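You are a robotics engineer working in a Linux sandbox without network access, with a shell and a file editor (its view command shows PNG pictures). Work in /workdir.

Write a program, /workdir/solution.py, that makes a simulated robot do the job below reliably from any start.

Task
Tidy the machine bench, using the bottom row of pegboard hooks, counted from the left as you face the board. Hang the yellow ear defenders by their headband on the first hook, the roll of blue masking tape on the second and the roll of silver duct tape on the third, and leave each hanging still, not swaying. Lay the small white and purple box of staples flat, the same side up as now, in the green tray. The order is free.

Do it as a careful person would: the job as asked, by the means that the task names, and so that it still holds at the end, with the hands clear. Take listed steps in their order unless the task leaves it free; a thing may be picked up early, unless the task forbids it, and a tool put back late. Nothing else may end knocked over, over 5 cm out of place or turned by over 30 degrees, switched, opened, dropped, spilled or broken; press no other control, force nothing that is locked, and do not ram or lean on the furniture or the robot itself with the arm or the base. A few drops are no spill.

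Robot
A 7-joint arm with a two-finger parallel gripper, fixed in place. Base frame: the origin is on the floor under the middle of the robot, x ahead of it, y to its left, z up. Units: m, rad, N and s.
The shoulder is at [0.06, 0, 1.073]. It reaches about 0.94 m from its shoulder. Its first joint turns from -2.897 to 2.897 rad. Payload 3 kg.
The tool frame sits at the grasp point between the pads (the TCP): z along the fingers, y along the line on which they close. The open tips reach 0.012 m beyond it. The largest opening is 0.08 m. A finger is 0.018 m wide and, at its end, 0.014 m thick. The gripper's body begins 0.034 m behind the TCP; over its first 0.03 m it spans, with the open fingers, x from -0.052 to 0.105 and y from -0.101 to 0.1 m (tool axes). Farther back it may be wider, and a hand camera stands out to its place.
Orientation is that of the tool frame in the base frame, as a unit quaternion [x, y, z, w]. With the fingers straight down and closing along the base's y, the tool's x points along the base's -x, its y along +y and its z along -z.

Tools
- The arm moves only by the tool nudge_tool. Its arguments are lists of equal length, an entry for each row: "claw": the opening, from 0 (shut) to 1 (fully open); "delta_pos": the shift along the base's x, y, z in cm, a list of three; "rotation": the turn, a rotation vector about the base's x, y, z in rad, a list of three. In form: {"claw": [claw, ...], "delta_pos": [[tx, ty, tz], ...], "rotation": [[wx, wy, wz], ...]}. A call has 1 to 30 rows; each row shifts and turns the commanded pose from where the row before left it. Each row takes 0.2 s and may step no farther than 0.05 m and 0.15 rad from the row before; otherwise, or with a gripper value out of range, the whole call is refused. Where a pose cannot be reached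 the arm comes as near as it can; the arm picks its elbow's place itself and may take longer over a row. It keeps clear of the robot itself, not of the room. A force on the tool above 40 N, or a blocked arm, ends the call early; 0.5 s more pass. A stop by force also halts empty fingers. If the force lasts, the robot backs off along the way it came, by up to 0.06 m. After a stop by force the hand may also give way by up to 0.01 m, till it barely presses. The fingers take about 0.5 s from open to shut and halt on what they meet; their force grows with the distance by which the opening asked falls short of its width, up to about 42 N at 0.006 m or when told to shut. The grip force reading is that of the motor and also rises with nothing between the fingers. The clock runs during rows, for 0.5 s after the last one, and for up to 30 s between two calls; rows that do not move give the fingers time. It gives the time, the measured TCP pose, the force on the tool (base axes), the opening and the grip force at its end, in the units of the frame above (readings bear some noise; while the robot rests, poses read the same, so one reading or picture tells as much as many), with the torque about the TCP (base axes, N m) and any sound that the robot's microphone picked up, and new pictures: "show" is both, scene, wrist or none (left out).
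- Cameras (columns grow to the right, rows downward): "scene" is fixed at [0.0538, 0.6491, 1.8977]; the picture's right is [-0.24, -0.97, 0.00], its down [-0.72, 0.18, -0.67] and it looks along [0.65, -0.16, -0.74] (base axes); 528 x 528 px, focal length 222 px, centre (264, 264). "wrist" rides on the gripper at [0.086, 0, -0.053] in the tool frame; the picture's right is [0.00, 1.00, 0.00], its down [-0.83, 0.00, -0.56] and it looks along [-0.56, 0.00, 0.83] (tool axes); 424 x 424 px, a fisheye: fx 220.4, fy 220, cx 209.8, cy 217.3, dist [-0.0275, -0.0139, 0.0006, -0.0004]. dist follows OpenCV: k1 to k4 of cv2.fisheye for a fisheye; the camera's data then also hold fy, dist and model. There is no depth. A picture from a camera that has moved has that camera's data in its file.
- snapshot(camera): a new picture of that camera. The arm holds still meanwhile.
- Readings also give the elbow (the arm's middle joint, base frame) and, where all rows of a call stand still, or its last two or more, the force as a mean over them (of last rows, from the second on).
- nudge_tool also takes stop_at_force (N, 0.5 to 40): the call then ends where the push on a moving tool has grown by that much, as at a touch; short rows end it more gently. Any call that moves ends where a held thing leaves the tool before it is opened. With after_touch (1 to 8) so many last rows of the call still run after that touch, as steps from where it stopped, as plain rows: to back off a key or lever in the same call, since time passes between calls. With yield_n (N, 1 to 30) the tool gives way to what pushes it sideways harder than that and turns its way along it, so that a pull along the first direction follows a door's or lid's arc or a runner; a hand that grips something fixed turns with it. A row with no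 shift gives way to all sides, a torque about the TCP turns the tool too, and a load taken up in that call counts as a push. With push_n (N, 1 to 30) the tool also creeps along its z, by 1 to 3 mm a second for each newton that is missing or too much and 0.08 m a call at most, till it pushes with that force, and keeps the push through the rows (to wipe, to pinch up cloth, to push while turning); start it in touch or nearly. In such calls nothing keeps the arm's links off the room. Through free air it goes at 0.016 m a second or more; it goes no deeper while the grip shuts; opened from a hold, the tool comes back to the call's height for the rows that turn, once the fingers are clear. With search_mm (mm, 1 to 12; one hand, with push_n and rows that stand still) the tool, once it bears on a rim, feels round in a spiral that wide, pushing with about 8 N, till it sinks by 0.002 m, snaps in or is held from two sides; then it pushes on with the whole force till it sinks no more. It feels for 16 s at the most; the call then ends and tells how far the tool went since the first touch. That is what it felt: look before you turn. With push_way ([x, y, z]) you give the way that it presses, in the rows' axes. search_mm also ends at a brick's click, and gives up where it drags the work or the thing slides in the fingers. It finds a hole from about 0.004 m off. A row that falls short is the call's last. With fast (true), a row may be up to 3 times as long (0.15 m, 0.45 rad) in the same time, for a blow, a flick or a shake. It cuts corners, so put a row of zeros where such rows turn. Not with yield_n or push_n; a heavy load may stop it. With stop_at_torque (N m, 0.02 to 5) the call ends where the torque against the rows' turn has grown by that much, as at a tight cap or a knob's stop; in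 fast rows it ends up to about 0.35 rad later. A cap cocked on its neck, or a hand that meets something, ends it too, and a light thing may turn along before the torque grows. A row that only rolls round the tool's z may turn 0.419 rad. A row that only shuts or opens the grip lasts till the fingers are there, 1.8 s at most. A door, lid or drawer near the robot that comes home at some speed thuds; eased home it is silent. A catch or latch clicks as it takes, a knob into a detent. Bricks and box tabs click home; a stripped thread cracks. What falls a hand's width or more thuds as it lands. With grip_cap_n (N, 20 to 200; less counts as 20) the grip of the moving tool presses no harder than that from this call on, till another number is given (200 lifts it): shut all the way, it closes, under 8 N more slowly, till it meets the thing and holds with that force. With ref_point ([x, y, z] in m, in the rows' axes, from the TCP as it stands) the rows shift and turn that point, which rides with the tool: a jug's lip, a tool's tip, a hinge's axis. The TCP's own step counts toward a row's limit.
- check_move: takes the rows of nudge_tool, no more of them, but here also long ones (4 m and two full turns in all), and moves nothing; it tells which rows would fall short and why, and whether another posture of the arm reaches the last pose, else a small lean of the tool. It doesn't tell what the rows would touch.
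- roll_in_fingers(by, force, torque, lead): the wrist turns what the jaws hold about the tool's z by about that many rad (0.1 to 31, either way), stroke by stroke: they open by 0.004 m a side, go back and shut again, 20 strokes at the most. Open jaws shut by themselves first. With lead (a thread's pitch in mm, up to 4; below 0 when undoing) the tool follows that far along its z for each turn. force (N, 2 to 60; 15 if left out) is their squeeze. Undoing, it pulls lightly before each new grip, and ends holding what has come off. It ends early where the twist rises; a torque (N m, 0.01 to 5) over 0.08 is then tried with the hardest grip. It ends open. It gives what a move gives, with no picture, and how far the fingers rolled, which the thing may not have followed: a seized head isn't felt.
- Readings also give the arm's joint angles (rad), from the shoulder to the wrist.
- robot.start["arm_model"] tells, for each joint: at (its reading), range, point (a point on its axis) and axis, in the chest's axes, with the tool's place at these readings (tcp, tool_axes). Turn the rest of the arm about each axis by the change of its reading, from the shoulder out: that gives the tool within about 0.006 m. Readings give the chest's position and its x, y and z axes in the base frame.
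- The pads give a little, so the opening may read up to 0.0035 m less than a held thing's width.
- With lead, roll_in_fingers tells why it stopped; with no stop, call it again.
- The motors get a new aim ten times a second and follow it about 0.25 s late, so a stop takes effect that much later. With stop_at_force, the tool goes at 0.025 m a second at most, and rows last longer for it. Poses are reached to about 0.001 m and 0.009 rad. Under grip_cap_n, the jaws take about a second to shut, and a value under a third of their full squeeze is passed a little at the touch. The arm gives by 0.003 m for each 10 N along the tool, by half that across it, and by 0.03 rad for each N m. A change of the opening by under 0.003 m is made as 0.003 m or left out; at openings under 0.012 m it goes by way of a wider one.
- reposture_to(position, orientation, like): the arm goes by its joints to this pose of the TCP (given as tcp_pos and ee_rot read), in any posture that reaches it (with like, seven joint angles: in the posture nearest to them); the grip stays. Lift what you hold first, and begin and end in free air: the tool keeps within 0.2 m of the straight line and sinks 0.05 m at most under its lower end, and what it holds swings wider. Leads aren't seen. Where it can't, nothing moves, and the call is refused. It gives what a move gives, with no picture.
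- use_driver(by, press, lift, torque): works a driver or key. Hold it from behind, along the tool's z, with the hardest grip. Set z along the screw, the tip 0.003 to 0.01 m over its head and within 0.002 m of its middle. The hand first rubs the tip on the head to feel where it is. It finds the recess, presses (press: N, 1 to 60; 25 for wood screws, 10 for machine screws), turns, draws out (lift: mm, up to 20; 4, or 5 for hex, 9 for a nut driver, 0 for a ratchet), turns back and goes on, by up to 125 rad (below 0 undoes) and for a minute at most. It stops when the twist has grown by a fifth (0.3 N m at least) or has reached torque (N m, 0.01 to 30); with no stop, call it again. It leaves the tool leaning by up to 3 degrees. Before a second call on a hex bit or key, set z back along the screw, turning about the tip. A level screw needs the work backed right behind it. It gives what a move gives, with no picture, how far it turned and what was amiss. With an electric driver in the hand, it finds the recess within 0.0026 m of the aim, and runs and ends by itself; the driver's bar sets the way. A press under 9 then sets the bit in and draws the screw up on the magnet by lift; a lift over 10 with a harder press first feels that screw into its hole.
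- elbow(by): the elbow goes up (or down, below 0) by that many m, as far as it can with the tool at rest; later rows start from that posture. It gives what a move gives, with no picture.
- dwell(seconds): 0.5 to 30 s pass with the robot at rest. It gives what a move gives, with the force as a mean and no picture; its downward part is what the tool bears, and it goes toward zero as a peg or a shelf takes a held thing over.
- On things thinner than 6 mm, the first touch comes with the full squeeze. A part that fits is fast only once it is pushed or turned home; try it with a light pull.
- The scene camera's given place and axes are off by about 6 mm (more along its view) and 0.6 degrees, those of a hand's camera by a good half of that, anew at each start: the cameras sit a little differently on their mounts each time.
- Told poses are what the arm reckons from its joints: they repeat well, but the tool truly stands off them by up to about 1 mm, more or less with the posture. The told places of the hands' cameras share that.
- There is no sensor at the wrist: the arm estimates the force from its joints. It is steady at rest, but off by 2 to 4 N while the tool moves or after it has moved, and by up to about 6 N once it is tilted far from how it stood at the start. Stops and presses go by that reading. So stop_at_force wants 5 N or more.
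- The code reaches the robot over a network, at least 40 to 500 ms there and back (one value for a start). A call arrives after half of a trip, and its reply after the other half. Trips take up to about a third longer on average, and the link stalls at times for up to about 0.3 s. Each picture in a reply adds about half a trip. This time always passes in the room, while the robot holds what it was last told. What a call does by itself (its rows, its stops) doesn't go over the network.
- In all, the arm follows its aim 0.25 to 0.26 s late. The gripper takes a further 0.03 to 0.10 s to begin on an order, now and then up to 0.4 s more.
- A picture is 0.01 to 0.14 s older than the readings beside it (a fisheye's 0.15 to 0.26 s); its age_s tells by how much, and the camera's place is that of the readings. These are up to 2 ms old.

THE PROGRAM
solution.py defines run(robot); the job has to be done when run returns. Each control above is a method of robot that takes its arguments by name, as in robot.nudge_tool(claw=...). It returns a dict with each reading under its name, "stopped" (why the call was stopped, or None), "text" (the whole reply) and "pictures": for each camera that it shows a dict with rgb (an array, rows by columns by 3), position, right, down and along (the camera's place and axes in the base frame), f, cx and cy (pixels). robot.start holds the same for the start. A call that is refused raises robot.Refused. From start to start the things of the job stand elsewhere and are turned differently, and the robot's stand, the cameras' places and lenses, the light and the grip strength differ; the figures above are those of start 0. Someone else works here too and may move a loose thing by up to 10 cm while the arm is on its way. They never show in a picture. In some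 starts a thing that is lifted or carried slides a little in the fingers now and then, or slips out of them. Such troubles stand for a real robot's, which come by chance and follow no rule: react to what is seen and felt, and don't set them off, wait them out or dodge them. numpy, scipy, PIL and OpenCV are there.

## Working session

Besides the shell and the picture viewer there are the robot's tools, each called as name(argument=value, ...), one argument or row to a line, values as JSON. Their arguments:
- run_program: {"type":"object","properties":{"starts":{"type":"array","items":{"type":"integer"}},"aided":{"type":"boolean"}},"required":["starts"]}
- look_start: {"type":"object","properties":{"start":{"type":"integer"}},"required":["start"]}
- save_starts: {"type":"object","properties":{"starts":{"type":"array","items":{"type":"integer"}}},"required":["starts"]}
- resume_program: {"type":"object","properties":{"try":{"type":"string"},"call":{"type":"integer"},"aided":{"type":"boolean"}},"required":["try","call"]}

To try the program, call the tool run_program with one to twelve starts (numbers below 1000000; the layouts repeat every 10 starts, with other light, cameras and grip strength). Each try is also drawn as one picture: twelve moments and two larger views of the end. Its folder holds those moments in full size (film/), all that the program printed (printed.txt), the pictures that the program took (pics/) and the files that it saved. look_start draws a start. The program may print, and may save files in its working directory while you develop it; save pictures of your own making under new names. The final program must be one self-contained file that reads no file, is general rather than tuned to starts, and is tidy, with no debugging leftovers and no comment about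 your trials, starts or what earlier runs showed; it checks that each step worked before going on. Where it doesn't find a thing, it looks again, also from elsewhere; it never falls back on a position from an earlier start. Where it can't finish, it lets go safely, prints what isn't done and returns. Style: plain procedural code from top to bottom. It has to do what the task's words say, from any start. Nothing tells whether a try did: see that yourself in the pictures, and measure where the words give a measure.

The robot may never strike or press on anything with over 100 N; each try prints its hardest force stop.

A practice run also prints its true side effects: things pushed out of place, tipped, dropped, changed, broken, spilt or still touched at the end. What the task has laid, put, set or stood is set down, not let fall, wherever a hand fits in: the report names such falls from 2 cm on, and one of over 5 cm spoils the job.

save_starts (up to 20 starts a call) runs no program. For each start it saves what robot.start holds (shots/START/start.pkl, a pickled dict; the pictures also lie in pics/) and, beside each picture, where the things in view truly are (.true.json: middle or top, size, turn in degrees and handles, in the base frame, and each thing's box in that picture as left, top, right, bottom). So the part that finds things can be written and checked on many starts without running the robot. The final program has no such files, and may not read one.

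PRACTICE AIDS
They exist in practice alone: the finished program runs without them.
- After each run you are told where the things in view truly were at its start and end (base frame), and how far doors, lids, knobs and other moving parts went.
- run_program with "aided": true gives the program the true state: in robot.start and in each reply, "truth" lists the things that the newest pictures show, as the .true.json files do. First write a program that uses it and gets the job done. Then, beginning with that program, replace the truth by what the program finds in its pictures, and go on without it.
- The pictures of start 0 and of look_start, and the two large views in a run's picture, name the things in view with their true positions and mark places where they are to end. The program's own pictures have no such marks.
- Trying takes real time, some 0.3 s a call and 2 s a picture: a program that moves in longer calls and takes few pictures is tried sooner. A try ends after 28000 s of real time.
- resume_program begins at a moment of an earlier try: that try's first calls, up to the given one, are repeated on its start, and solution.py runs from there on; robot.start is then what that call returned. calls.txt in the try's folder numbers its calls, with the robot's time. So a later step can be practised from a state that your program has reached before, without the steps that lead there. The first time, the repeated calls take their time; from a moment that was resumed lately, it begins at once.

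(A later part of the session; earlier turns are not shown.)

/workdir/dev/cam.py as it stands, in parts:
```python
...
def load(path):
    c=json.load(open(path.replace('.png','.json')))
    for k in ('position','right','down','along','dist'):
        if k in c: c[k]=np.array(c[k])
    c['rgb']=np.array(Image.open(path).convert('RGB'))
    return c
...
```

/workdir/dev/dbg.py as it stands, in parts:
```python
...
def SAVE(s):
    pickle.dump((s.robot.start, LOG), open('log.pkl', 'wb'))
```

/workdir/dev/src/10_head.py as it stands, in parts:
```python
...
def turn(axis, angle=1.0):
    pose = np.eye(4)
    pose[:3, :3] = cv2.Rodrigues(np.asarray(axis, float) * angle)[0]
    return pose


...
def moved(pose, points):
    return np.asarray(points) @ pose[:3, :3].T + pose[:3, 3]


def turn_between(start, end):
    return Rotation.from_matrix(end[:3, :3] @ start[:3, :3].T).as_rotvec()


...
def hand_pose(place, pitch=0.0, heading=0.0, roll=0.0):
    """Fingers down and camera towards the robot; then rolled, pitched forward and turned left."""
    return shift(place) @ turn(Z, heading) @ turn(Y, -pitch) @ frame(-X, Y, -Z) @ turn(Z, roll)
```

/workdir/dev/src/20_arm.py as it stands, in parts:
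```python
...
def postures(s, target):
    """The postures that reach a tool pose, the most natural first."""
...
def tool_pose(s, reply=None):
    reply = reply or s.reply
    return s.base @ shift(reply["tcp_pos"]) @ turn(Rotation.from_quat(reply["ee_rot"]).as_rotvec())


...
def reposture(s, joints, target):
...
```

```bash
cd /workdir; ls; ls dev dev/src runs; cat dev/src/10_head.py dev/src/20_arm.py
```

```text
dev
pics
runs
shots
solution.py
start0
dev:
__pycache__
base.py
build.sh
cam.py
dbg.py
drv1.py
kin.py
lay.py
m_scene0.png
m_scene1.png
m_wrist0.png
m_wrist1.png
mont.py
room.py
shapes.py
src
t1.py
t2.py
t3.py
t4.py
t5.py
t6.py
z.png
z1.png

dev/src:
10_head.py
20_arm.py
30_cam.py
40_board.py

runs:
002_start4
003_start5
004_start4
005_start4
006_start1
008_start3
"""Tidy the machine bench: hang three things on the pegboard, lay the staple box in the tray.

Poses are 4 x 4 matrices in the room frame, which is set up from the pegboard as the wrist camera
finds it: the origin lies on the floor under the board's left edge, x points into the wall, y to the
left and z up. The state of the work is passed round as `s`.
"""
from types import SimpleNamespace

import cv2
import numpy as np
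from scipy.optimize import least_squares
from scipy.spatial.transform import Rotation

X, Y, Z = np.eye(3)
inv = np.linalg.inv

BENCH_TOP = 0.88
HOLE_PITCH = 0.0254
# What is mounted round the pegboard and has to be kept clear of: x, y and z ranges.
FURNITURE = np.array([
    [[0.0, 1.0], [-3.0, 2.0], [0.0, 3.0]],            # wall
    [[-0.105, 0.0], [-0.74, -0.17], [1.29, 1.326]],   # shelf
    [[-0.093, 0.0], [-0.50, -0.17], [1.29, 1.364]],   # jars on the shelf
    [[-0.09, 0.0], [-0.9, 0.0], [1.6, 1.8]],          # upper row of hooks
    [[-0.09, 0.0], [-0.88, -0.74], [1.40, 1.6]],      # hooks further right
    [[-0.58, -0.10], [-1.12, -0.70], [0.0, 0.925]],   # borer: base
    [[-0.33, -0.28], [-1.12, -0.70], [0.0, 0.975]],   # borer: fence
    [[-0.37, -0.13], [-0.95, -0.87], [0.0, 1.2]],     # borer: column and spindle
    [[-0.41, -0.11], [-0.985, -0.84], [1.15, 1.29]],  # borer: head
    [[-0.30, -0.12], [-0.985, -0.84], [1.2, 1.45]],   # borer: motor
    [[-0.54, -0.30], [-1.02, -0.97], [1.22, 1.42]],   # borer: feed lever
])
EAR, BLUE, DUCT, BOX, TRAY = "ear defenders", "masking tape", "duct tape", "staple box", "tray"


# ---------------------------------------------------------------- geometry

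def shift(*place):
    pose = np.eye(4)
    pose[:3, 3] = np.hstack(place)
    return pose


def turn(axis, angle=1.0):
    pose = np.eye(4)
    pose[:3, :3] = cv2.Rodrigues(np.asarray(axis, float) * angle)[0]
    return pose


def frame(x_axis, y_axis, z_axis):
    pose = np.eye(4)
    pose[:3, :3] = np.column_stack([x_axis, y_axis, z_axis])
    return pose


def moved(pose, points):
    return np.asarray(points) @ pose[:3, :3].T + pose[:3, 3]


def turn_between(start, end):
    return Rotation.from_matrix(end[:3, :3] @ start[:3, :3].T).as_rotvec()


def distance(one, other):
    return np.linalg.norm(one[:3, 3] - other[:3, 3])


def grid(xs, ys, zs):
    return np.stack(np.meshgrid(xs, ys, zs, indexing="ij"), -1).reshape(-1, 3).astype(float)


def hand_pose(place, pitch=0.0, heading=0.0, roll=0.0):
    """Fingers down and camera towards the robot; then rolled, pitched forward and turned left."""
    return shift(place) @ turn(Z, heading) @ turn(Y, -pitch) @ frame(-X, Y, -Z) @ turn(Z, roll)


# ---------------------------------------------------------------- the arm and its clearance

def arm_chain(s, joints):
    """The tool's pose, and a point on the axis and the axis of each joint."""
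    model = s.robot.start["arm_model"]
    link = s.base @ shift(s.robot.start["chest position"]) @ frame(*s.robot.start["chest axes"])
    points, axes = [], []
    for angle, at, point, axis in zip(joints, model["at"], model["point"], model["axis"]):
        points.append(moved(link, point))
        axes.append(link[:3, :3] @ axis)
        joint = turn(axis, angle - at)
        joint[:3, 3] = point - joint[:3, :3] @ point
        link = link @ joint
    return link @ shift(model["tcp"]) @ frame(*model["tool_axes"]), np.array(points), np.array(axes)


def solve_arm(s, target, seed):
    """Joint angles for a tool pose, near the seed and with the elbow up; None if out of reach."""
    low, high = (np.array(s.robot.start["arm_model"]["range"]) + [0.08, -0.08]).T
    low[3] = 0.55  # the elbow is straight at a little less than this
    joints = np.array(seed, float)
    for step in range(60):
        tool, points, axes = arm_chain(s, joints)
        error = np.r_[target[:3, 3] - tool[:3, 3], 0.3 * turn_between(tool, target)]
        jacobian = np.r_[np.cross(axes, tool[:3, 3] - points).T, 0.3 * axes.T]
        outside = np.clip(joints, low, high) - joints
        stiffness = 1.0 * (outside != 0)
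        upright = np.array([0, 0, 2e-5, 0, 4e-6, 0, 0])
        change = np.linalg.solve(jacobian.T @ jacobian + np.diag(stiffness + upright + 2e-4),
                                 jacobian.T @ error + stiffness * outside - upright * joints)
        if np.abs(change).max() < 2e-3 and step:
            break
        joints += change * min(1.0, 0.35 / np.abs(change).max(initial=1e-9))
    return joints if np.linalg.norm(error) < 0.002 and np.abs(outside).max() < 0.02 else None


def postures(s, target):
    """The postures that reach a tool pose, the most natural first."""
    place = moved(inv(s.base), target[:3, 3])
    low, high = np.array(s.robot.start["arm_model"]["range"]).T
    found = []
    for wrist in (-2.9, -1.3, 0.3, 1.7):
        bend = 1.4 if target[2, 2] < -0.5 else 0.2
        joints = solve_arm(s, target, [np.arctan2(place[1], place[0]), 0.1, 0, 1.7, 0, bend, wrist])
        if joints is not None and all(np.abs(joints - other).max() > 0.3 for other in found):
            found.append(joints)
    return sorted(found, key=lambda q: awkwardness(q, low, high))


def awkwardness(joints, low, high):
    near_limit = np.maximum(0, 0.45 - np.minimum(joints - low, high - joints)).sum()
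    return 0.5 * abs(joints[2]) + 0.3 * abs(joints[4]) + 3 * near_limit + 2 * max(0, joints[4] - 1)


def finger_points(opening):
    """Corners of the two fingers in the tool frame: tip, slanting part and root of each."""
    outlines = [[(0, 0.012), (0.014, 0.012), (0, -0.009), (0.015, -0.009)],
                [(0, -0.009), (0.015, -0.009), (0.012, -0.027), (0.026, -0.025)],
                [(0.012, -0.027), (0.026, -0.025), (0.011, -0.036), (0.026, -0.036)]]
    return np.array([[(x, side * (opening / 2 + y), z) for y, z in outline for x in (-0.009, 0.009)]
                     for side in (-1, 1) for outline in outlines])


def hand_points(opening):
    """Points on the outside of the fingers, the palm and the camera, in the tool frame."""
    return np.vstack([finger_points(opening).reshape(-1, 3),
                      grid([-0.022, 0.022], np.linspace(-0.101, 0.101, 13), [-0.034]),
                      grid([-0.032, 0.032], np.linspace(-0.101, 0.101, 9), [-0.055, -0.09]),
                      grid([-0.052], [-0.02, 0.02], [-0.055]),
                      grid([0.05, 0.078, 0.105], [-0.025, 0, 0.025], [-0.04, -0.075])])


def furniture_gap(points):
    """Distance of each point from the furniture; below zero inside it."""
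    beyond = np.maximum(FURNITURE[:, :, 0] - points[:, None], points[:, None] - FURNITURE[:, :, 1])
    gaps = np.linalg.norm(np.maximum(beyond, 0), axis=2) + np.minimum(beyond.max(axis=2), 0)
    return gaps.min(axis=1)


def arm_gap(s, joints):
    """The least distance of the wrist and forearm from the furniture."""
    tool, points, axes = arm_chain(s, joints)
    elbow, wrist = points[3], points[5]
    balls = [(moved(tool, (0, 0, z)), 0.05) for z in (-0.10, -0.15, -0.20, -0.25)]
    balls += [(wrist + axes[5] * 0.085 - axes[4] * back, 0.055) for back in (0, 0.1)]
    balls += [(wrist + (elbow - wrist) * share, 0.07) for share in (0, 0.25, 0.5, 0.75, 1)]
    centres, radii = map(np.array, zip(*balls))
    return (furniture_gap(centres) - radii).min()


def travel_gap(s, start, end):
    """The least clearance on the way between two postures; what is held counts as part of the hand."""
    outline = hand_points(0.08)
    if s.held:
        outline = np.vstack([outline, moved(s.in_hand, SHAPES[s.held].points[::5])])
    gaps = []
    for joints in np.linspace(start, end, 4 + int(6 * np.abs(end - start).max())):
        points = moved(arm_chain(s, joints)[0], outline)
        gaps.append(min(arm_gap(s, joints), furniture_gap(points).min(), points[:, 2].min() - 0.97))
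    return np.min(gaps) - min(gaps[0] - 0.005, gaps[-1] - 0.005, 0.03)


# ---------------------------------------------------------------- moving

def tool_pose(s, reply=None):
    reply = reply or s.reply
    return s.base @ shift(reply["tcp_pos"]) @ turn(Rotation.from_quat(reply["ee_rot"]).as_rotvec())


def rows_through(s, targets, step):
    """Rows for nudge_tool that lead in straight lines through the poses."""
    start, shifts, turns = inv(s.base) @ tool_pose(s), [], []
    for target in targets:
        end = inv(s.base) @ target
        way, twist = end[:3, 3] - start[:3, 3], turn_between(start, end)
        count = 1 + int(max(np.linalg.norm(way) / step, np.linalg.norm(twist) / min(0.13, 4 * step)))
        shifts += [list(100 * way / count)] * count
        turns += [list(twist / count)] * count
        start = end
    return shifts, turns


def nudge(s, shifts, turns, **options):
    claw = [s.opening / 0.08] * len(shifts)
    s.reply = s.robot.nudge_tool(claw=claw, delta_pos=shifts, rotation=turns, **options)
    TRACE(s, "nudge")
    check_hold(s)
    return s.reply["stopped"] is None


def check_hold(s):
    if s.held and s.reply["width"] < 0.6 * GRIP_WIDTH[s.held]:
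        name, s.held = s.held, None
        raise RuntimeError(f"the {name} slipped out of the fingers")


def glide(s, *targets, step=0.035, touch=None):
    """Move the tool in straight lines. False if it was stopped, e.g. by a push of `touch` newtons."""
    shifts, turns = rows_through(s, targets, step)
    options = {"stop_at_force": touch} if touch else {}
    return all(nudge(s, shifts[i:i + 30], turns[i:i + 30], **options) for i in range(0, len(shifts), 30))


def set_fingers(s, opening, rows=3):
    s.opening = opening
    nudge(s, [[0, 0, 0]] * rows, [[0, 0, 0]] * rows)


def reposture(s, joints, target):
    target = inv(s.base) @ target
    s.reply = s.robot.reposture_to(position=list(target[:3, 3]), like=list(joints),
                                   orientation=list(Rotation.from_matrix(target[:3, :3]).as_quat()))
    TRACE(s, f"reposture {np.round(joints, 2)}")
    check_hold(s)
    if s.reply["stopped"]:
        raise RuntimeError(f"the arm was stopped on its way: {s.reply['stopped']}")


def tucked(joints):
    """The same wrist and heading, with the arm drawn in above the bench."""
    return np.array([joints[0] + joints[2] * np.cos(joints[1]), -0.55, 0, 2.05, *joints[4:]])


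def travel(s, target, joints=None):
    """Go through free air to a tool pose, by way of a drawn-in posture if need be."""
    if joints is None:
        choices = postures(s, target)
        if not choices:
            raise RuntimeError("a pose is out of reach")
        joints = choices[0]
    start = np.array(s.reply["joint angles"])
    routes = [[], [tucked((start + joints) / 2)], [tucked(start)], [tucked(joints)],
              [tucked(start), tucked(joints)]]
    for route in routes:
        stops = [start, *route, joints]
        if all(travel_gap(s, a, b) >= 0 for a, b in zip(stops, stops[1:])):
            break
    for stop in route:
        reposture(s, stop, arm_chain(s, stop)[0])
    reposture(s, joints, target)
```

```bash
cd /workdir; cat dev/src/30_cam.py dev/src/40_board.py dev/dbg.py dev/drv1.py dev/build.sh
```

```text
# ---------------------------------------------------------------- pictures

def look(s):
    """A new wrist picture, taken once the arm has settled."""
    nudge(s, [[0, 0, 0]], [[0, 0, 0]], show="wrist")
    return wrist_view(s, s.reply)


def wrist_view(s, reply):
    picture = reply["pictures"]["wrist"]
    told = shift(picture["position"]) @ frame(picture["right"], picture["down"], picture["along"])
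    return SimpleNamespace(rgb=picture["rgb"], lens=picture, told=told, reply=reply, colours=None)


def camera_pose(s, view):
    return s.base @ view.told @ s.mount


def lens_spread(lens, angle):
    return np.polyval([*np.asarray(lens["dist"])[::-1], 1.0], np.minimum(angle, 1.4) ** 2)


def project(s, view, points):
    """Pixels at which points appear in the fisheye picture."""
    local, lens = moved(inv(camera_pose(s, view)), points), view.lens
    sideways = np.hypot(local[..., 0], local[..., 1]) + 1e-9
    angle = np.arctan2(sideways, local[..., 2])
    scale = angle * lens_spread(lens, angle) / sideways
    return local[..., :2] * scale[..., None] * [lens["f"], lens["fy"]] + [lens["cx"], lens["cy"]]


def lens_rays(lens, pixels):
    """Unit rays through pixels, in the camera's axes."""
    flat = (pixels - [lens["cx"], lens["cy"]]) / [lens["f"], lens["fy"]]
    angle = radius = np.linalg.norm(flat, axis=-1) + 1e-9
    for _ in range(8):
        angle = radius / lens_spread(lens, angle)
    return np.concatenate([flat * (np.sin(angle) / radius)[..., None], np.cos(angle)[..., None]], -1)


def on_plane(s, view, pixels, axis, level):
    """Where the rays through pixels meet the plane on which the given coordinate is `level`."""
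    camera = camera_pose(s, view)
    rays = lens_rays(view.lens, pixels) @ camera[:3, :3].T
    return camera[:3, 3] + rays * ((level - camera[axis, 3]) / rays[..., axis])[..., None]


def sample(image, pixels):
    """An image's values at an array of pixels; zero outside."""
    pixels = np.float32(pixels)
    flat = pixels if pixels.ndim == 3 else pixels.reshape(1, -1, 2)
    values = cv2.remap(image, flat, None, cv2.INTER_LINEAR)
    return values.reshape(pixels.shape[:-1] + image.shape[2:])


def blur(image, sigma):
    return cv2.GaussianBlur(np.float32(image), (0, 0), sigma)


def open_view(s, view):
    """1 where the picture shows the room, 0 on the dark rim, the palm and the fingers."""
    height, width = view.rgb.shape[:2]
    rays = lens_rays(view.lens, np.stack(np.meshgrid(np.arange(width), np.arange(height)), -1))
    tool = tool_pose(s, view.reply)
    camera = inv(tool) @ camera_pose(s, view)
    along = rays @ camera[:3, :3].T
    past_palm = along[..., 2] * (camera[0, 3] - 0.024) > along[..., 0] * (camera[2, 3] + 0.032)
    mask = np.uint8(past_palm & (blur(view.rgb.max(axis=2), 1.5) > 7) & (rays[..., 2] > np.cos(1.12)))
    for part in project(s, view, moved(tool, finger_points(view.reply["width"]))):
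        cv2.fillConvexPoly(mask, cv2.convexHull(np.int32(part)), 0)
    return np.float32(cv2.erode(mask, np.ones((7, 7), np.uint8)))


def tints(s, rgb, sigma=0.8):
    """Red over green, green over blue, and brightness: logarithms, all zero for the palm's white."""
    red, green, blue = np.moveaxis(np.log((blur(rgb, sigma) + 2) / s.white), -1, 0).astype(np.float32)
    return red - green, green - blue, (red + green + blue) / 3


def ramp(values, zero, one):
    return np.clip((values - zero) / (one - zero), 0, 1)


# ---------------------------------------------------------------- the pegboard and its hooks

def board_brown(s, rgb, sigma):
    warm, yellow, light = tints(s, rgb, sigma)
    return (warm > 0.2) & (yellow > 0.25) & (warm > 0.45 * yellow) & (light > -2.5)


def dark_spots(rgb, usable, size):
    """Centres of the dark spots of about the given radius in pixels."""
    red = rgb[..., 0] + 1.0
    depth = blur(red, size) / blur(red, 3.5 * size)
    window = np.ones((2 * int(2.5 * size) + 1,) * 2, np.uint8)
    rows, columns = np.nonzero((depth == cv2.erode(depth, window)) & (depth < 0.95) & usable)
    inside = (np.minimum(rows, columns) > 0) & (rows < red.shape[0] - 1) & (columns < red.shape[1] - 1)
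    rows, columns = rows[inside], columns[inside]
    offsets = []
    for down, right in ((0, 1), (1, 0)):
        before, after = depth[rows - down, columns - right], depth[rows + down, columns + right]
        offsets.append((before - after) / (2 * (before + after - 2 * depth[rows, columns]) + 1e-9))
    return np.column_stack([columns + offsets[0], rows + offsets[1]])


def board_plane(s, view):
    """The upright plane on which the holes in a picture form the pegboard's grid, or None."""
    camera = camera_pose(s, view)
    holes = dark_spots(view.rgb, board_brown(s, view.rgb, 3) & (open_view(s, view) > 0), 1.0)
    rays = lens_rays(view.lens, holes) @ camera[:3, :3].T
    rays = rays[rays[:, 2] > -0.4]
    if len(rays) < 60:
        return None
    rays = rays[::1 + len(rays) // 400]
    depths = 0.3 * 1.004 ** np.arange(270)
    best = (0, 0, 0)
    for heading in np.arctan2(*rays.mean(axis=0)[1::-1]) + np.arange(-1.2, 1.2, 0.01):
        ahead, left, up = moved(turn(Z, -heading), rays).T
        phases = np.float32(2 * np.pi / HOLE_PITCH * depths[:, None, None]
                            * np.array([left, up]) / np.maximum(ahead, 0.1))
        agreement = np.hypot(np.cos(phases).mean(axis=2), np.sin(phases).mean(axis=2)).min(axis=1)
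        best = max(best, (agreement.max(), heading, depths[agreement.argmax()]))
    agreement, heading, depth = best
    DEBUG("board_plane", len(rays), np.round(best, 3))
    if agreement < 0.3:
        return None
    return shift(camera[0, 3], camera[1, 3], 0) @ turn(Z, heading) @ shift(depth, 0, 0)


def board_sheet(s, view, ys, zs, out=0.0):
    """The picture laid flat on the board (rows go down it), and where that is in open view."""
    pixels = project(s, view, grid([-out], ys, zs).reshape(len(ys), len(zs), 3).transpose(1, 0, 2))
    return sample(np.float32(view.rgb), pixels), sample(open_view(s, view), pixels) > 0.99


def calibrate(s, views):
    """Fit the board's plane and the camera's seat on the hand to the holes seen from several sides."""
    base, mount, sights = s.base, s.mount, []
    for view in views:
        _, y, z = camera_pose(s, view)[:3, 3]
        ys, zs = y + np.arange(0.3, -0.3, -0.001), z + np.arange(0.25, -0.25, -0.001)
        sheet, seen = board_sheet(s, view, ys, zs)
        usable = cv2.erode(np.uint8(seen & board_brown(s, sheet, 5)), np.ones((13, 13), np.uint8))
        spots = dark_spots(sheet, usable > 0, 2.5)
        points = np.column_stack([0 * spots[:, 0], [ys[0], zs[0]] - 0.001 * spots])
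        sights.append((view, project(s, view, points)))

    def waves(change):
        s.base = shift(0.003 * change[0], 0, 0) @ turn(Z, 0.01 * change[1]) @ base
        s.mount = shift(0.003 * change[2:5]) @ turn(0.006 * change[5:8])
        return [np.exp(2j * np.pi / HOLE_PITCH * on_plane(s, view, pixels, 0, 0)[:, 1:])
                for view, pixels in sights]

    def misfit(change, together):
        seen = waves(change)
        if together:
            seen = [np.vstack(seen)]
        off_grid = np.vstack([np.angle(wave / wave.mean(axis=0)) for wave in seen]).ravel() / 0.2
        return np.r_[np.arcsinh(np.arcsinh(off_grid)), 3 * change[2:]]

    change = np.r_[0, 0, mount[:3, 3] / 0.003, turn_between(np.eye(4), mount) / 0.006]
    for together in (False, True):
        change = least_squares(misfit, change, args=(together,), max_nfev=25).x
    agreement = np.vstack(waves(change)).mean(axis=0)
    DEBUG("calibrate", [len(p) for _, p in sights], change.round(2), np.abs(agreement), [np.round(np.angle(w.mean(axis=0)/agreement)*4.04,1).tolist() for w in waves(change)])
    if np.abs(agreement).min() < 0.5:
        raise RuntimeError("the pictures of the pegboard do not agree")
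    return np.angle(agreement) * HOLE_PITCH / (2 * np.pi)


def find_board(s):
    """Set up the room frame. Returns the pictures taken and the height of the board's lower edge."""
    shoulder = arm_chain(s, s.reply["joint angles"])[1][0] * [1, 1, 0]

    def look_out(heading, out):
        target = hand_pose(shoulder + moved(turn(Z, heading), (out, 0, 1.42)), 0.9, heading)
        reposture(s, postures(s, target)[0], target)
        return look(s)

    here = tool_pose(s)
    inward = shoulder - here[:3, 3] * [1, 1, 0]
    glide(s, shift(inward * (1 - 0.36 / np.linalg.norm(inward)) + 0.04 * Z) @ here)
    for heading in (0.3, 0.9, -0.3, -0.9, 1.5, -1.5):
        plane = board_plane(s, look_out(heading, 0.38))
        if plane is not None:
            view = look_out(np.arctan2(plane[1, 0], plane[0, 0]), 0.42)
            plane = board_plane(s, view)
        if plane is not None:
            break
    else:
        raise RuntimeError("the pegboard was not found")
    s.base = inv(plane)
    ys, zs = np.arange(0.8, -0.8, -0.004), np.arange(1.9, 1.05, -0.004)
    sheet, seen = board_sheet(s, view, ys, zs)
    brown = cv2.morphologyEx(np.uint8(seen & board_brown(s, sheet, 1)), cv2.MORPH_OPEN, np.ones((3, 3)))
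    left = ys[np.argmax(brown.sum(axis=0) > 25)]
    bottom = zs[np.nonzero(brown.sum(axis=1) > 25)[0][-1]]
    s.base = shift(0, -left, 0) @ s.base
    return view, bottom


import pickle, sys
np.set_printoptions(precision=4, suppress=True, linewidth=200)
LOG = []
def DEBUG(*a): print(*a)
def TRACE(s, what):
    r = s.reply
    LOG.append(dict(r, base=s.base.copy(), mount=s.mount.copy(), held=s.held, in_hand=getattr(s,'in_hand',None), what=what))
    print(f"#{len(LOG)} t{r['t']:.0f} {what}{' pic' if r.get('pictures') else ''}", tool_pose(s)[:3, 3], 'q', np.round(r['joint angles'], 2).tolist(), 'F', r['ft_force'], 'w', r['width'], (r['stopped'] or '')[:90])
def SAVE(s):
    pickle.dump((s.robot.start, LOG), open('log.pkl', 'wb'))
def run(robot):
    s = SimpleNamespace(robot=robot, reply=robot.start, base=np.eye(4), mount=np.eye(4), opening=0.08, held=None)
    s.white = np.median(robot.start['pictures']['wrist']['rgb'][388:408, 170:250].reshape(-1, 3), axis=0) + 2
    try:
        v, bottom = find_board(s); views=[v]
        print('bottom', bottom, s.base)
        for T in (hand_pose((-0.33,-0.36,1.46),1.0), hand_pose((-0.27,-0.32,1.50),np.pi/2,0,np.pi)):
            travel(s, T); views.append(look(s))
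        calibrate(s, views)
        for y in (-0.20,-0.44):
            travel(s, hand_pose((-0.17,y,1.49),np.pi/2,0,np.pi)); views.append(look(s))
        calibrate(s, views)
        sh,tu=rows_through(s,[hand_pose((-0.17,-0.44,1.49),np.pi/2,0,np.pi),hand_pose((0.1,-0.44,1.49),np.pi/2,0,np.pi)],0.03)
        print(robot.check_move(claw=[1]*len(sh),delta_pos=sh,rotation=tu))
        print(robot.check_move(claw=[1]*2,delta_pos=sh[:2],rotation=tu[:2]))
        for p,pitch in (((-0.47,-0.56,1.17),-0.4),((-0.47,-0.24,1.17),-0.4),((-0.28,-0.40,1.17),-0.4)):
            travel(s, hand_pose(p,pitch)); look(s)
    finally:
        SAVE(s)
#!/bin/bash
# dev build: sources + debug hooks + optional test driver
cd /workdir/dev
cat src/[0-8]*.py dbg.py ${1:-src/90_run.py} > ../solution.py
```

```bash
cd /workdir; cat dev/shapes.py dev/cam.py dev/room.py dev/mont.py; cat runs/008*/printed.txt | tail -30; cat runs/008*/calls.txt
```

```text
from cam import *
from scipy.spatial.transform import Rotation as Rot
def rot(ax,a): return Rot.from_rotvec(np.asarray(ax,float)*a).as_matrix()
def arc(r0,r1,half,a0,a1,n,lab,mid=0):
    a=np.linspace(a0,a1,n+1)
    return [(lab,np.array([[r*np.cos(t),mid+r*np.sin(t),w] for t in a[i:i+2] for r in (r0,r1) for w in (-half,half)])) for i in range(n)]
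def cup(side,rings,lab):
    t=np.linspace(0,2*np.pi,20,endpoint=False)
    return [(lab,np.vstack([np.c_[side*u+0*t,0.049*k*np.cos(t),0.041*k*np.sin(t)] for u,k in rings]))]
def brick(x,y,z,lab): return [(lab,np.array([[a,b,c] for a in x for b in y for c in z]))]
SH={'blue':arc(0.041,0.056,0.0125,0,2*np.pi,24,1)+arc(0.038,0.041,0.0125,0,2*np.pi,24,2),
'duct':arc(0.041,0.0575,0.024,0,2*np.pi,24,3)+arc(0.038,0.041,0.024,0,2*np.pi,24,2),
'ear':arc(0.048,0.057,0.014,-0.35,np.pi+0.35,16,4,0.083)+sum([cup(s,((0.012,0.88),(0.017,0.98),(0.027,0.98)),4)+cup(s,((0.027,1),(0.045,0.92),(0.056,0.72),(0.06,0.45)),5) for s in (-1,1)],[]),
'box':brick((-0.05,0.05),(-0.02,0.02),(-0.0125,0.0125),6)}
def render(c,sh,o,R):
    im=np.zeros(c['rgb'].shape[:2],np.uint8)
    P=[(l,p@R.T+o) for l,p in sh]
    for l,p in sorted(P,key=lambda t:-np.linalg.norm(t[1].mean(0)-c['position'])):
        q=project(c,p)
        if np.abs(q).max()<2000: cv2.fillConvexPoly(im,cv2.convexHull(np.int32(q*16)),l,shift=4)
    return im
def truepose(t):
    R=rot([0,0,1],np.radians(t['yaw'])); o=np.array(t['centre'])
    if t['name']=='ear defenders': return 'ear',o-0.044*R[:,1],R@rot([1,0,0],-0.2)
    return {'masking tape':'blue','duct tape':'duct','staple box':'box'}[t['name']],o,R
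import numpy as np, cv2, json
from PIL import Image
np.set_printoptions(precision=4,suppress=True,linewidth=160)
def load(path):
    c=json.load(open(path.replace('.png','.json')))
    for k in ('position','right','down','along','dist'):
        if k in c: c[k]=np.array(c[k])
    c['rgb']=np.array(Image.open(path).convert('RGB'))
    return c
def project(c,P):
    v=(np.asarray(P,float)-c['position'])@np.array([c['right'],c['down'],c['along']]).T
    x,y,z=v[...,0],v[...,1],v[...,2]
    if 'dist' in c:
        r=np.maximum(np.hypot(x,y),1e-9); t=np.arctan2(r,z); k=c['dist']; t2=t*t
        s=t*(1+t2*(k[0]+t2*(k[1]+t2*(k[2]+t2*k[3]))))/r
        s=np.where(t>1.3,1e4/r,s)
        return np.stack([c['f']*x*s+c['cx'],c['fy']*y*s+c['cy']],-1)
    z=np.maximum(z,1e-6)
    return np.stack([c['f']*x/z+c['cx'],c['f']*y/z+c['cy']],-1)
def rays(c,uv):
    uv=np.asarray(uv,float)
    x=(uv[...,0]-c['cx'])/c['f']; y=(uv[...,1]-c['cy'])/c.get('fy',c['f'])
    if 'dist' in c:
        r=np.maximum(np.hypot(x,y),1e-9); t=r.copy(); k=c['dist']
        for _ in range(12):
            t2=np.minimum(t*t,2); t=r/(1+t2*(k[0]+t2*(k[1]+t2*(k[2]+t2*k[3]))))
        v=np.stack([x/r*np.sin(t),y/r*np.sin(t),np.cos(t)],-1)
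    else:
        v=np.stack([x,y,np.ones_like(x)],-1); v/=np.linalg.norm(v,axis=-1,keepdims=True)
    return v@np.array([c['right'],c['down'],c['along']])
def rect(c,o,ex,ey,w,h,res):
    u,v=np.meshgrid((np.arange(w)-w/2)*res,(np.arange(h)-h/2)*res)
    P=np.asarray(o)+u[...,None]*np.asarray(ex)+v[...,None]*np.asarray(ey)
    m=project(c,P).astype(np.float32)
    return cv2.remap(c['rgb'],m[...,0],m[...,1],cv2.INTER_CUBIC)
def tri(cs,uvs):
    A=np.zeros((3,3));b=np.zeros(3)
    for c,uv in zip(cs,uvs):
        d=rays(c,uv);Q=np.eye(3)-np.outer(d,d);A+=Q;b+=Q@c['position']
    P=np.linalg.solve(A,b)
    return P,[np.round(project(c,P)-uv,1) for c,uv in zip(cs,uvs)]
from cam import *
def roomframe(s):
    T={t['name']:t for c in ('scene','wrist') for t in json.load(open(f'/workdir/shots/{s}/pics/000_{c}.true.json'))['things']}
    t=T['bottom left pegboard hook']; a=np.radians(t['yaw']+90)
    W=np.array([[np.cos(a),-np.sin(a),0],[np.sin(a),np.cos(a),0],[0,0,1]])
    o=np.array(t['top'])+W[:,0]*0.051; o[2]=0
    return o,W
def toroom(c,s):
    o,W=roomframe(s); c=dict(c); c['position']=W.T@(c['position']-o)
    for k in ('right','down','along'): c[k]=W.T@c[k]
    return c
import sys,glob
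from PIL import Image, ImageDraw
def mont(files,out,cols=3,scale=1.0):
    ims=[Image.open(f).convert('RGB') for f in files]
    w=int(max(i.width for i in ims)*scale);h=int(max(i.height for i in ims)*scale)
    W=Image.new('RGB',(w*cols,h*((len(ims)+cols-1)//cols)))
    for k,(i,f) in enumerate(zip(ims,files)):
        i=i.resize((int(i.width*scale),int(i.height*scale)),Image.BICUBIC)
        ImageDraw.Draw(i).text((2,2),f.split('/')[-1],fill=(255,255,0))
        W.paste(i,(k%cols*w,k//cols*h))
    W.save(out)
if __name__=='__main__':
    mont(sys.argv[3:],'/workdir/dev/z.png',int(sys.argv[1]),float(sys.argv[2]))
#1 t2 nudge [ 0.4094 -0.0873  1.3458] q [-0.15, -0.52, -0.06, 1.87, -0.03, 1.79, -0.21] F [1.1, -0.2, -0.4] w 0.0801 
Traceback (most recent call last):
  File "solution.py", line 474, in run
    v, bottom = find_board(s); views=[v]
                ~~~~~~~~~~^^^
  File "solution.py", line 442, in find_board
    plane = board_plane(s, look_out(heading, 0.38))
                           ~~~~~~~~^^^^^^^^^^^^^^^
  File "solution.py", line 435, in look_out
    reposture(s, postures(s, target)[0], target)
    ~~~~~~~~~^^^^^^^^^^^^^^^^^^^^^^^^^^^^^^^^^^^
  File "solution.py", line 227, in reposture
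    s.reply = s.robot.reposture_to(position=list(target[:3, 3]), like=list(joints),
              ~~~~~~~~~~~~~~~~~~~~^^^^^^^^^^^^^^^^^^^^^^^^^^^^^^^^^^^^^^^^^^^^^^^^^
Refused: it found no way there; nothing moved
1 1.7 s nudge_tool
```

```bash
cd /workdir/dev; cat > off.py <<'EOF'
# offline harness: load sources
import glob, pickle, sys, time
src=''.join(open(f).read() for f in sorted(glob.glob('/workdir/dev/src/[0-9]*.py')))+open('/workdir/dev/dbg.py').read()
exec(compile(src,'all.py','exec'))
open('/workdir/dev/all.py','w').write(src)
class FakeRobot:
    class Refused(Exception): pass
    def __init__(self,start): self.start=start
def state(start):
    s=SimpleNamespace(robot=FakeRobot(start),reply=start,base=np.eye(4),mount=np.eye(4),opening=0.08,held=None)
    s.white=np.median(start['pictures']['wrist']['rgb'][388:408,170:250].reshape(-1,3),axis=0)+2
    return s
def loadrun(pat):
    d=sorted(glob.glob(f'/workdir/runs/{pat}*'))[-1]
    start,log=pickle.load(open(d+'/log.pkl','rb'))
    return state(start),log
EOF
cat > t7.py <<'EOF'
from off import *
s,log=loadrun('008')
print(s.robot.start['arm_model'])
print(s.robot.start.keys())
sh=np.array([0.06,0,0])
for h in (0.3,0.9,-0.3):
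  for out in (0.38,0.45,0.5):
    T=hand_pose(sh+moved(turn(Z,h),(out,0,1.42)),0.9,h)
    print(h,out,[np.round(q,2) for q in postures(s,T)])
EOF
python3 t7.py
```

```text
{'at': [-0.15132, -0.10088, -0.0857, 1.57865, -0.00838, 1.66295, -0.23719], 'range': [[-2.86234, 2.86234], [-1.72788, 1.72788], [-2.86234, 2.86234], [0.10472, 3.03687], [-2.86234, 2.86234], [-0.57596, 3.12414], [-3.64774, 2.07694]], 'point': [[0.06, 0.0, 0.0], [0.06, 0.0, 0.0], [0.0286, 0.0048, 0.3144], [0.1083, -0.0145, 0.3227], [0.4724, -0.1033, 0.4403], [0.4724, -0.1033, 0.4403], [0.558, -0.124, 0.3334]], 'axis': [[0.0, 0.0, 1.0], [0.1507, 0.9886, 0.0], [-0.0995, 0.0152, 0.9949], [0.2343, 0.9721, 0.0086], [0.9678, -0.2341, 0.0925], [0.2351, 0.972, 0.0002], [0.0005, 0.0001, -1.0]], 'slides': [False, False, False, False, False, False, False], 'tcp': [0.558, -0.124, 0.2334], 'tool_axes': [[-1.0, 0.0001, -0.0005], [0.0001, 1.0, 0.0001], [0.0005, 0.0001, -1.0]]}
dict_keys(['stopped', 'text', 't', 'tcp_pos', 'ee_rot', 'ft_force', 'torque', 'width', 'gripper_force', 'joint angles', 'elbow', 'chest position', 'chest axes', 'truth', 'pictures', 'arm_model'])
0.3 0.38 [array([ 0.34, -0.92, -0.02,  2.31, -0.04,  0.85,  0.03]), array([ 0.04, -0.93,  0.14,  2.3 ,  0.27,  0.87, -0.19])]
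0.3 0.45 [array([ 0.12, -0.71,  0.12,  2.2 ,  0.17,  0.76, -0.12])]
0.3 0.5 [array([ 0.17, -0.56,  0.1 ,  2.1 ,  0.11,  0.71, -0.08])]
0.9 0.38 [array([ 1.02, -0.92, -0.07,  2.31, -0.13,  0.85,  0.09]), array([ 0.63, -0.93,  0.14,  2.3 ,  0.28,  0.88, -0.2 ])]
0.9 0.45 [array([ 0.71, -0.72,  0.12,  2.2 ,  0.18,  0.76, -0.13])]
0.9 0.5 [array([ 0.76, -0.56,  0.1 ,  2.1 ,  0.12,  0.71, -0.08])]
-0.3 0.38 [array([-0.22, -0.92, -0.04,  2.31, -0.09,  0.85,  0.06]), array([-0.54, -0.93,  0.13,  2.3 ,  0.25,  0.87, -0.19])]
-0.3 0.45 [array([-0.47, -0.71,  0.11,  2.2 ,  0.17,  0.76, -0.12])]
-0.3 0.5 [array([-0.43, -0.56,  0.09,  2.1 ,  0.11,  0.71, -0.07])]
```

```bash
cd /workdir/dev; cat > drv2.py <<'EOF'
def run(robot):
    s = SimpleNamespace(robot=robot, reply=robot.start, base=np.eye(4), mount=np.eye(4), opening=0.08, held=None)
    sh=np.array([0.06,0,0])
    def chk(T):
        a=tool_pose(s)
        r=robot.check_move(claw=[1],delta_pos=[list(100*(T[:3,3]-a[:3,3]))],rotation=[list(turn_between(a,T))])
        return r
    try:
        print(chk(hand_pose((0.45,0.1,1.42),0.9,0.3)))
        print(chk(hand_pose((1.3,0.1,1.42),0.9,0.3)))
        for out in (0.2,0.25,0.3,0.35):
            print(out,chk(hand_pose(sh+moved(turn(Z,0.3),(out,0,1.42)),0.9,0.3))['text'])
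        for out in (0.5,0.45,0.42,0.38,0.34,0.3):
            T=hand_pose(sh+moved(turn(Z,0.3),(out,0,1.42)),0.9,0.3)
            try: reposture(s,postures(s,T)[0],T)
            except robot.Refused as e: print(out,e)
        for out in (0.4,0.35,0.3,0.27,0.24):
          for z in (1.2,1.0):
            T=hand_pose(sh+moved(turn(Z,0.3),(out,0,z)),0,0.3)
            P=postures(s,T)
            print(out,z,[np.round(q,2).tolist() for q in P[:1]],chk(T)['text'][:200])
    finally:
        SAVE(s)
EOF
./build.sh drv2.py
```

```text
(no output)
```

run_program(
  starts=[3],
  aided=true,
)

```text
start 3: the program ran to its end; ended at 15 s after 22 calls; force stops 0; side effects: none; picture: runs/009_start3/film.png
truly, at the start (base frame, m): ear defenders middle [0.59, 0.27, 0.921], turned -116.0 degrees; bottom left pegboard hook top [0.36, 0.81, 1.503], turned -45.0 degrees; masking tape middle [0.231, 0.293, 0.892], turned 16.0 degrees; bottom second pegboard hook top [0.551, 0.642, 1.502], turned -45.0 degrees; duct tape middle [0.353, 0.162, 0.904], turned -144.0 degrees; bottom third pegboard hook top [0.701, 0.468, 1.503], turned -45.0 degrees; staple box middle [0.359, 0.452, 0.892], turned -90.0 degrees; offcuts tray inside top [0.573, -0.021, 0.928], turned 135.0 degrees; borer switch middle [0.704, -0.032, 1.236], turned to -24.0 degrees (shut -24.0, open 24.0); borer feed lever middle [0.756, -0.097, 1.324], turned to -0.0 degrees (shut 0.0, open 60.0); borer quill middle [0.746, 0.011, 1.114], slid to -0.0 (shut 0.0, open 0.05); borer spindle middle [0.746, 0.011, 1.018], turned to 0.0 degrees (shut 0.0, open 360.0); offcuts tray middle [0.573, -0.021, 0.96], turned 135.0 degrees
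truly, at the end (base frame, m): ear defenders middle [0.59, 0.27, 0.921], turned -116.0 degrees; bottom left pegboard hook top [0.36, 0.81, 1.503], turned -45.0 degrees; masking tape middle [0.231, 0.293, 0.892], turned 16.0 degrees; bottom second pegboard hook top [0.551, 0.642, 1.502], turned -45.0 degrees; duct tape middle [0.353, 0.162, 0.904], turned -144.0 degrees; bottom third pegboard hook top [0.701, 0.468, 1.503], turned -45.0 degrees; staple box middle [0.359, 0.452, 0.892], turned -90.0 degrees; offcuts tray inside top [0.573, -0.021, 0.928], turned 135.0 degrees; borer switch middle [0.704, -0.032, 1.236], turned to -24.0 degrees (shut -24.0, open 24.0)
truly, parts that move: borer switch turns from -24 (shut) to 24 (open) degrees: -24 at the start, -24 to -24 on the way, -24 at the end; borer feed lever turns from 0 (shut) to 60 (open) degrees: -0 at the start, -0 to -0 on the way, -0 at the end; borer quill slides from 0 (shut) to 50 (open) mm: -0 at the start, -0 to -0 on the way, -0 at the end; borer spindle turns from 0 (shut) to 360 (open) degrees: 0 at the start, 0 to 0 on the way, 0 at the end
ever', 'centre': [0.756, -0.097, 1.324], 'handles': [[0.704, -0.152, 1.4]], 'moves': 'turns', 'axis': [0.71, -0.71, 0.0], 'pivot': [0.817, -0.039, 1.24], 'now': -0.0, 'shut_open': [0.0, 60.0]}, {'name': 'borer quill', 'centre': [0.746, 0.011, 1.114], 'moves': 'slides', 'axis': [0.0, 0.0, -1.0], 'now': -0.0, 'shut_open': [0.0, 0.05]}, {'name': 'borer spindle', 'centre': [0.746, 0.011, 1.018], 'moves': 'turns', 'axis': [0.0, 0.0, 1.0], 'pivot': [0.746, 0.011, 1.0], 'now': 0.0, 'shut_open': [0.0, 360.0]}, {'name': 'offcuts tray', 'centre': [0.573, -0.021, 0.96], 'size': [0.3, 0.2, 0.07], 'yaw': 135.0, 'tilt': 0, 'foot_top_z': [0.925, 0.995]}], 'pictures': {}}
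0.2 every row is in reach
0.25 every row is in reach
0.3 every row is in reach
0.35 every row is in reach
#1 t4 reposture [ 0.17 -0.56  0.1   2.1   0.11  0.71 -0.08] [0.538  0.1479 1.4199] q [0.14, -0.56, 0.12, 2.09, 0.13, 0.71, -0.09] F [2.3, 0.4, -2.5] w 0.0801 
#2 t6 reposture [ 0.12 -0.71  0.12  2.2   0.17  0.76 -0.12] [0.4901 0.1329 1.4202] q [0.12, -0.71, 0.12, 2.2, 0.17, 0.76, -0.12] F [1.9, 0.5, -0.7] w 0.0801 
#3 t7 reposture [ 0.41 -0.8  -0.07  2.25 -0.11  0.79  0.08] [0.461  0.1246 1.4197] q [0.4, -0.8, -0.06, 2.25, -0.1, 0.79, 0.08] F [2.1, 0.3, -0.5] w 0.0801 
#4 t8 reposture [ 0.34 -0.92 -0.02  2.31 -0.04  0.85  0.03] [0.4237 0.1122 1.42  ] q [0.33, -0.92, -0.02, 2.31, -0.04, 0.85, 0.03] F [2.3, 2.2, 0.4] w 0.0801 
#5 t10 reposture [ 0.34 -1.03 -0.02  2.36 -0.05  0.92  0.03] [0.3846 0.1005 1.4197] q [0.33, -1.03, -0.02, 2.36, -0.03, 0.92, 0.03] F [4.7, 1.8, -0.4] w 0.0801 
#6 t11 reposture [ 0.34 -1.15 -0.02  2.39 -0.04  1.    0.04] [0.3465 0.0885 1.4205] q [0.33, -1.15, -0.01, 2.39, -0.03, 1.0, 0.03] F [2.8, 1.5, -0.5] w 0.0801 
0.4 1.2 [[0.24, -0.5, 0.05, 2.24, 0.02, 1.4, -0.02]] every row is in reach
0.4 1.0 [[0.25, -0.35, 0.05, 2.64, 0.02, 0.85, -0.02]] every row is in reach
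0.35 1.2 [[0.23, -0.66, 0.05, 2.36, 0.03, 1.45, -0.03]] every row is in reach
0.35 1.0 [[0.25, -0.52, 0.05, 2.78, 0.03, 0.88, -0.02]] every row is in reach
0.3 1.2 [[0.21, -0.83, 0.06, 2.46, 0.05, 1.51, -0.05]] every row is in reach
0.3 1.0 [[0.25, -0.73, 0.05, 2.92, 0.04, 0.95, -0.03]] every row is in reach
0.27 1.2 [[0.18, -0.93, 0.08, 2.51, 0.06, 1.56, -0.07]] every row is in reach
0.27 1.0 [[-0.31, -1.03, 0.66, 2.96, 0.61, 1.18, -0.49]] every row is in reach
0.24 1.2 [[0.15, -1.03, 0.09, 2.55, 0.08, 1.62, -0.1]] every row is in reach
0.24 1.0 [[1.34, -1.65, -0.97, 2.96, -0.99, 1.75, 0.88]] every row is in reach
```

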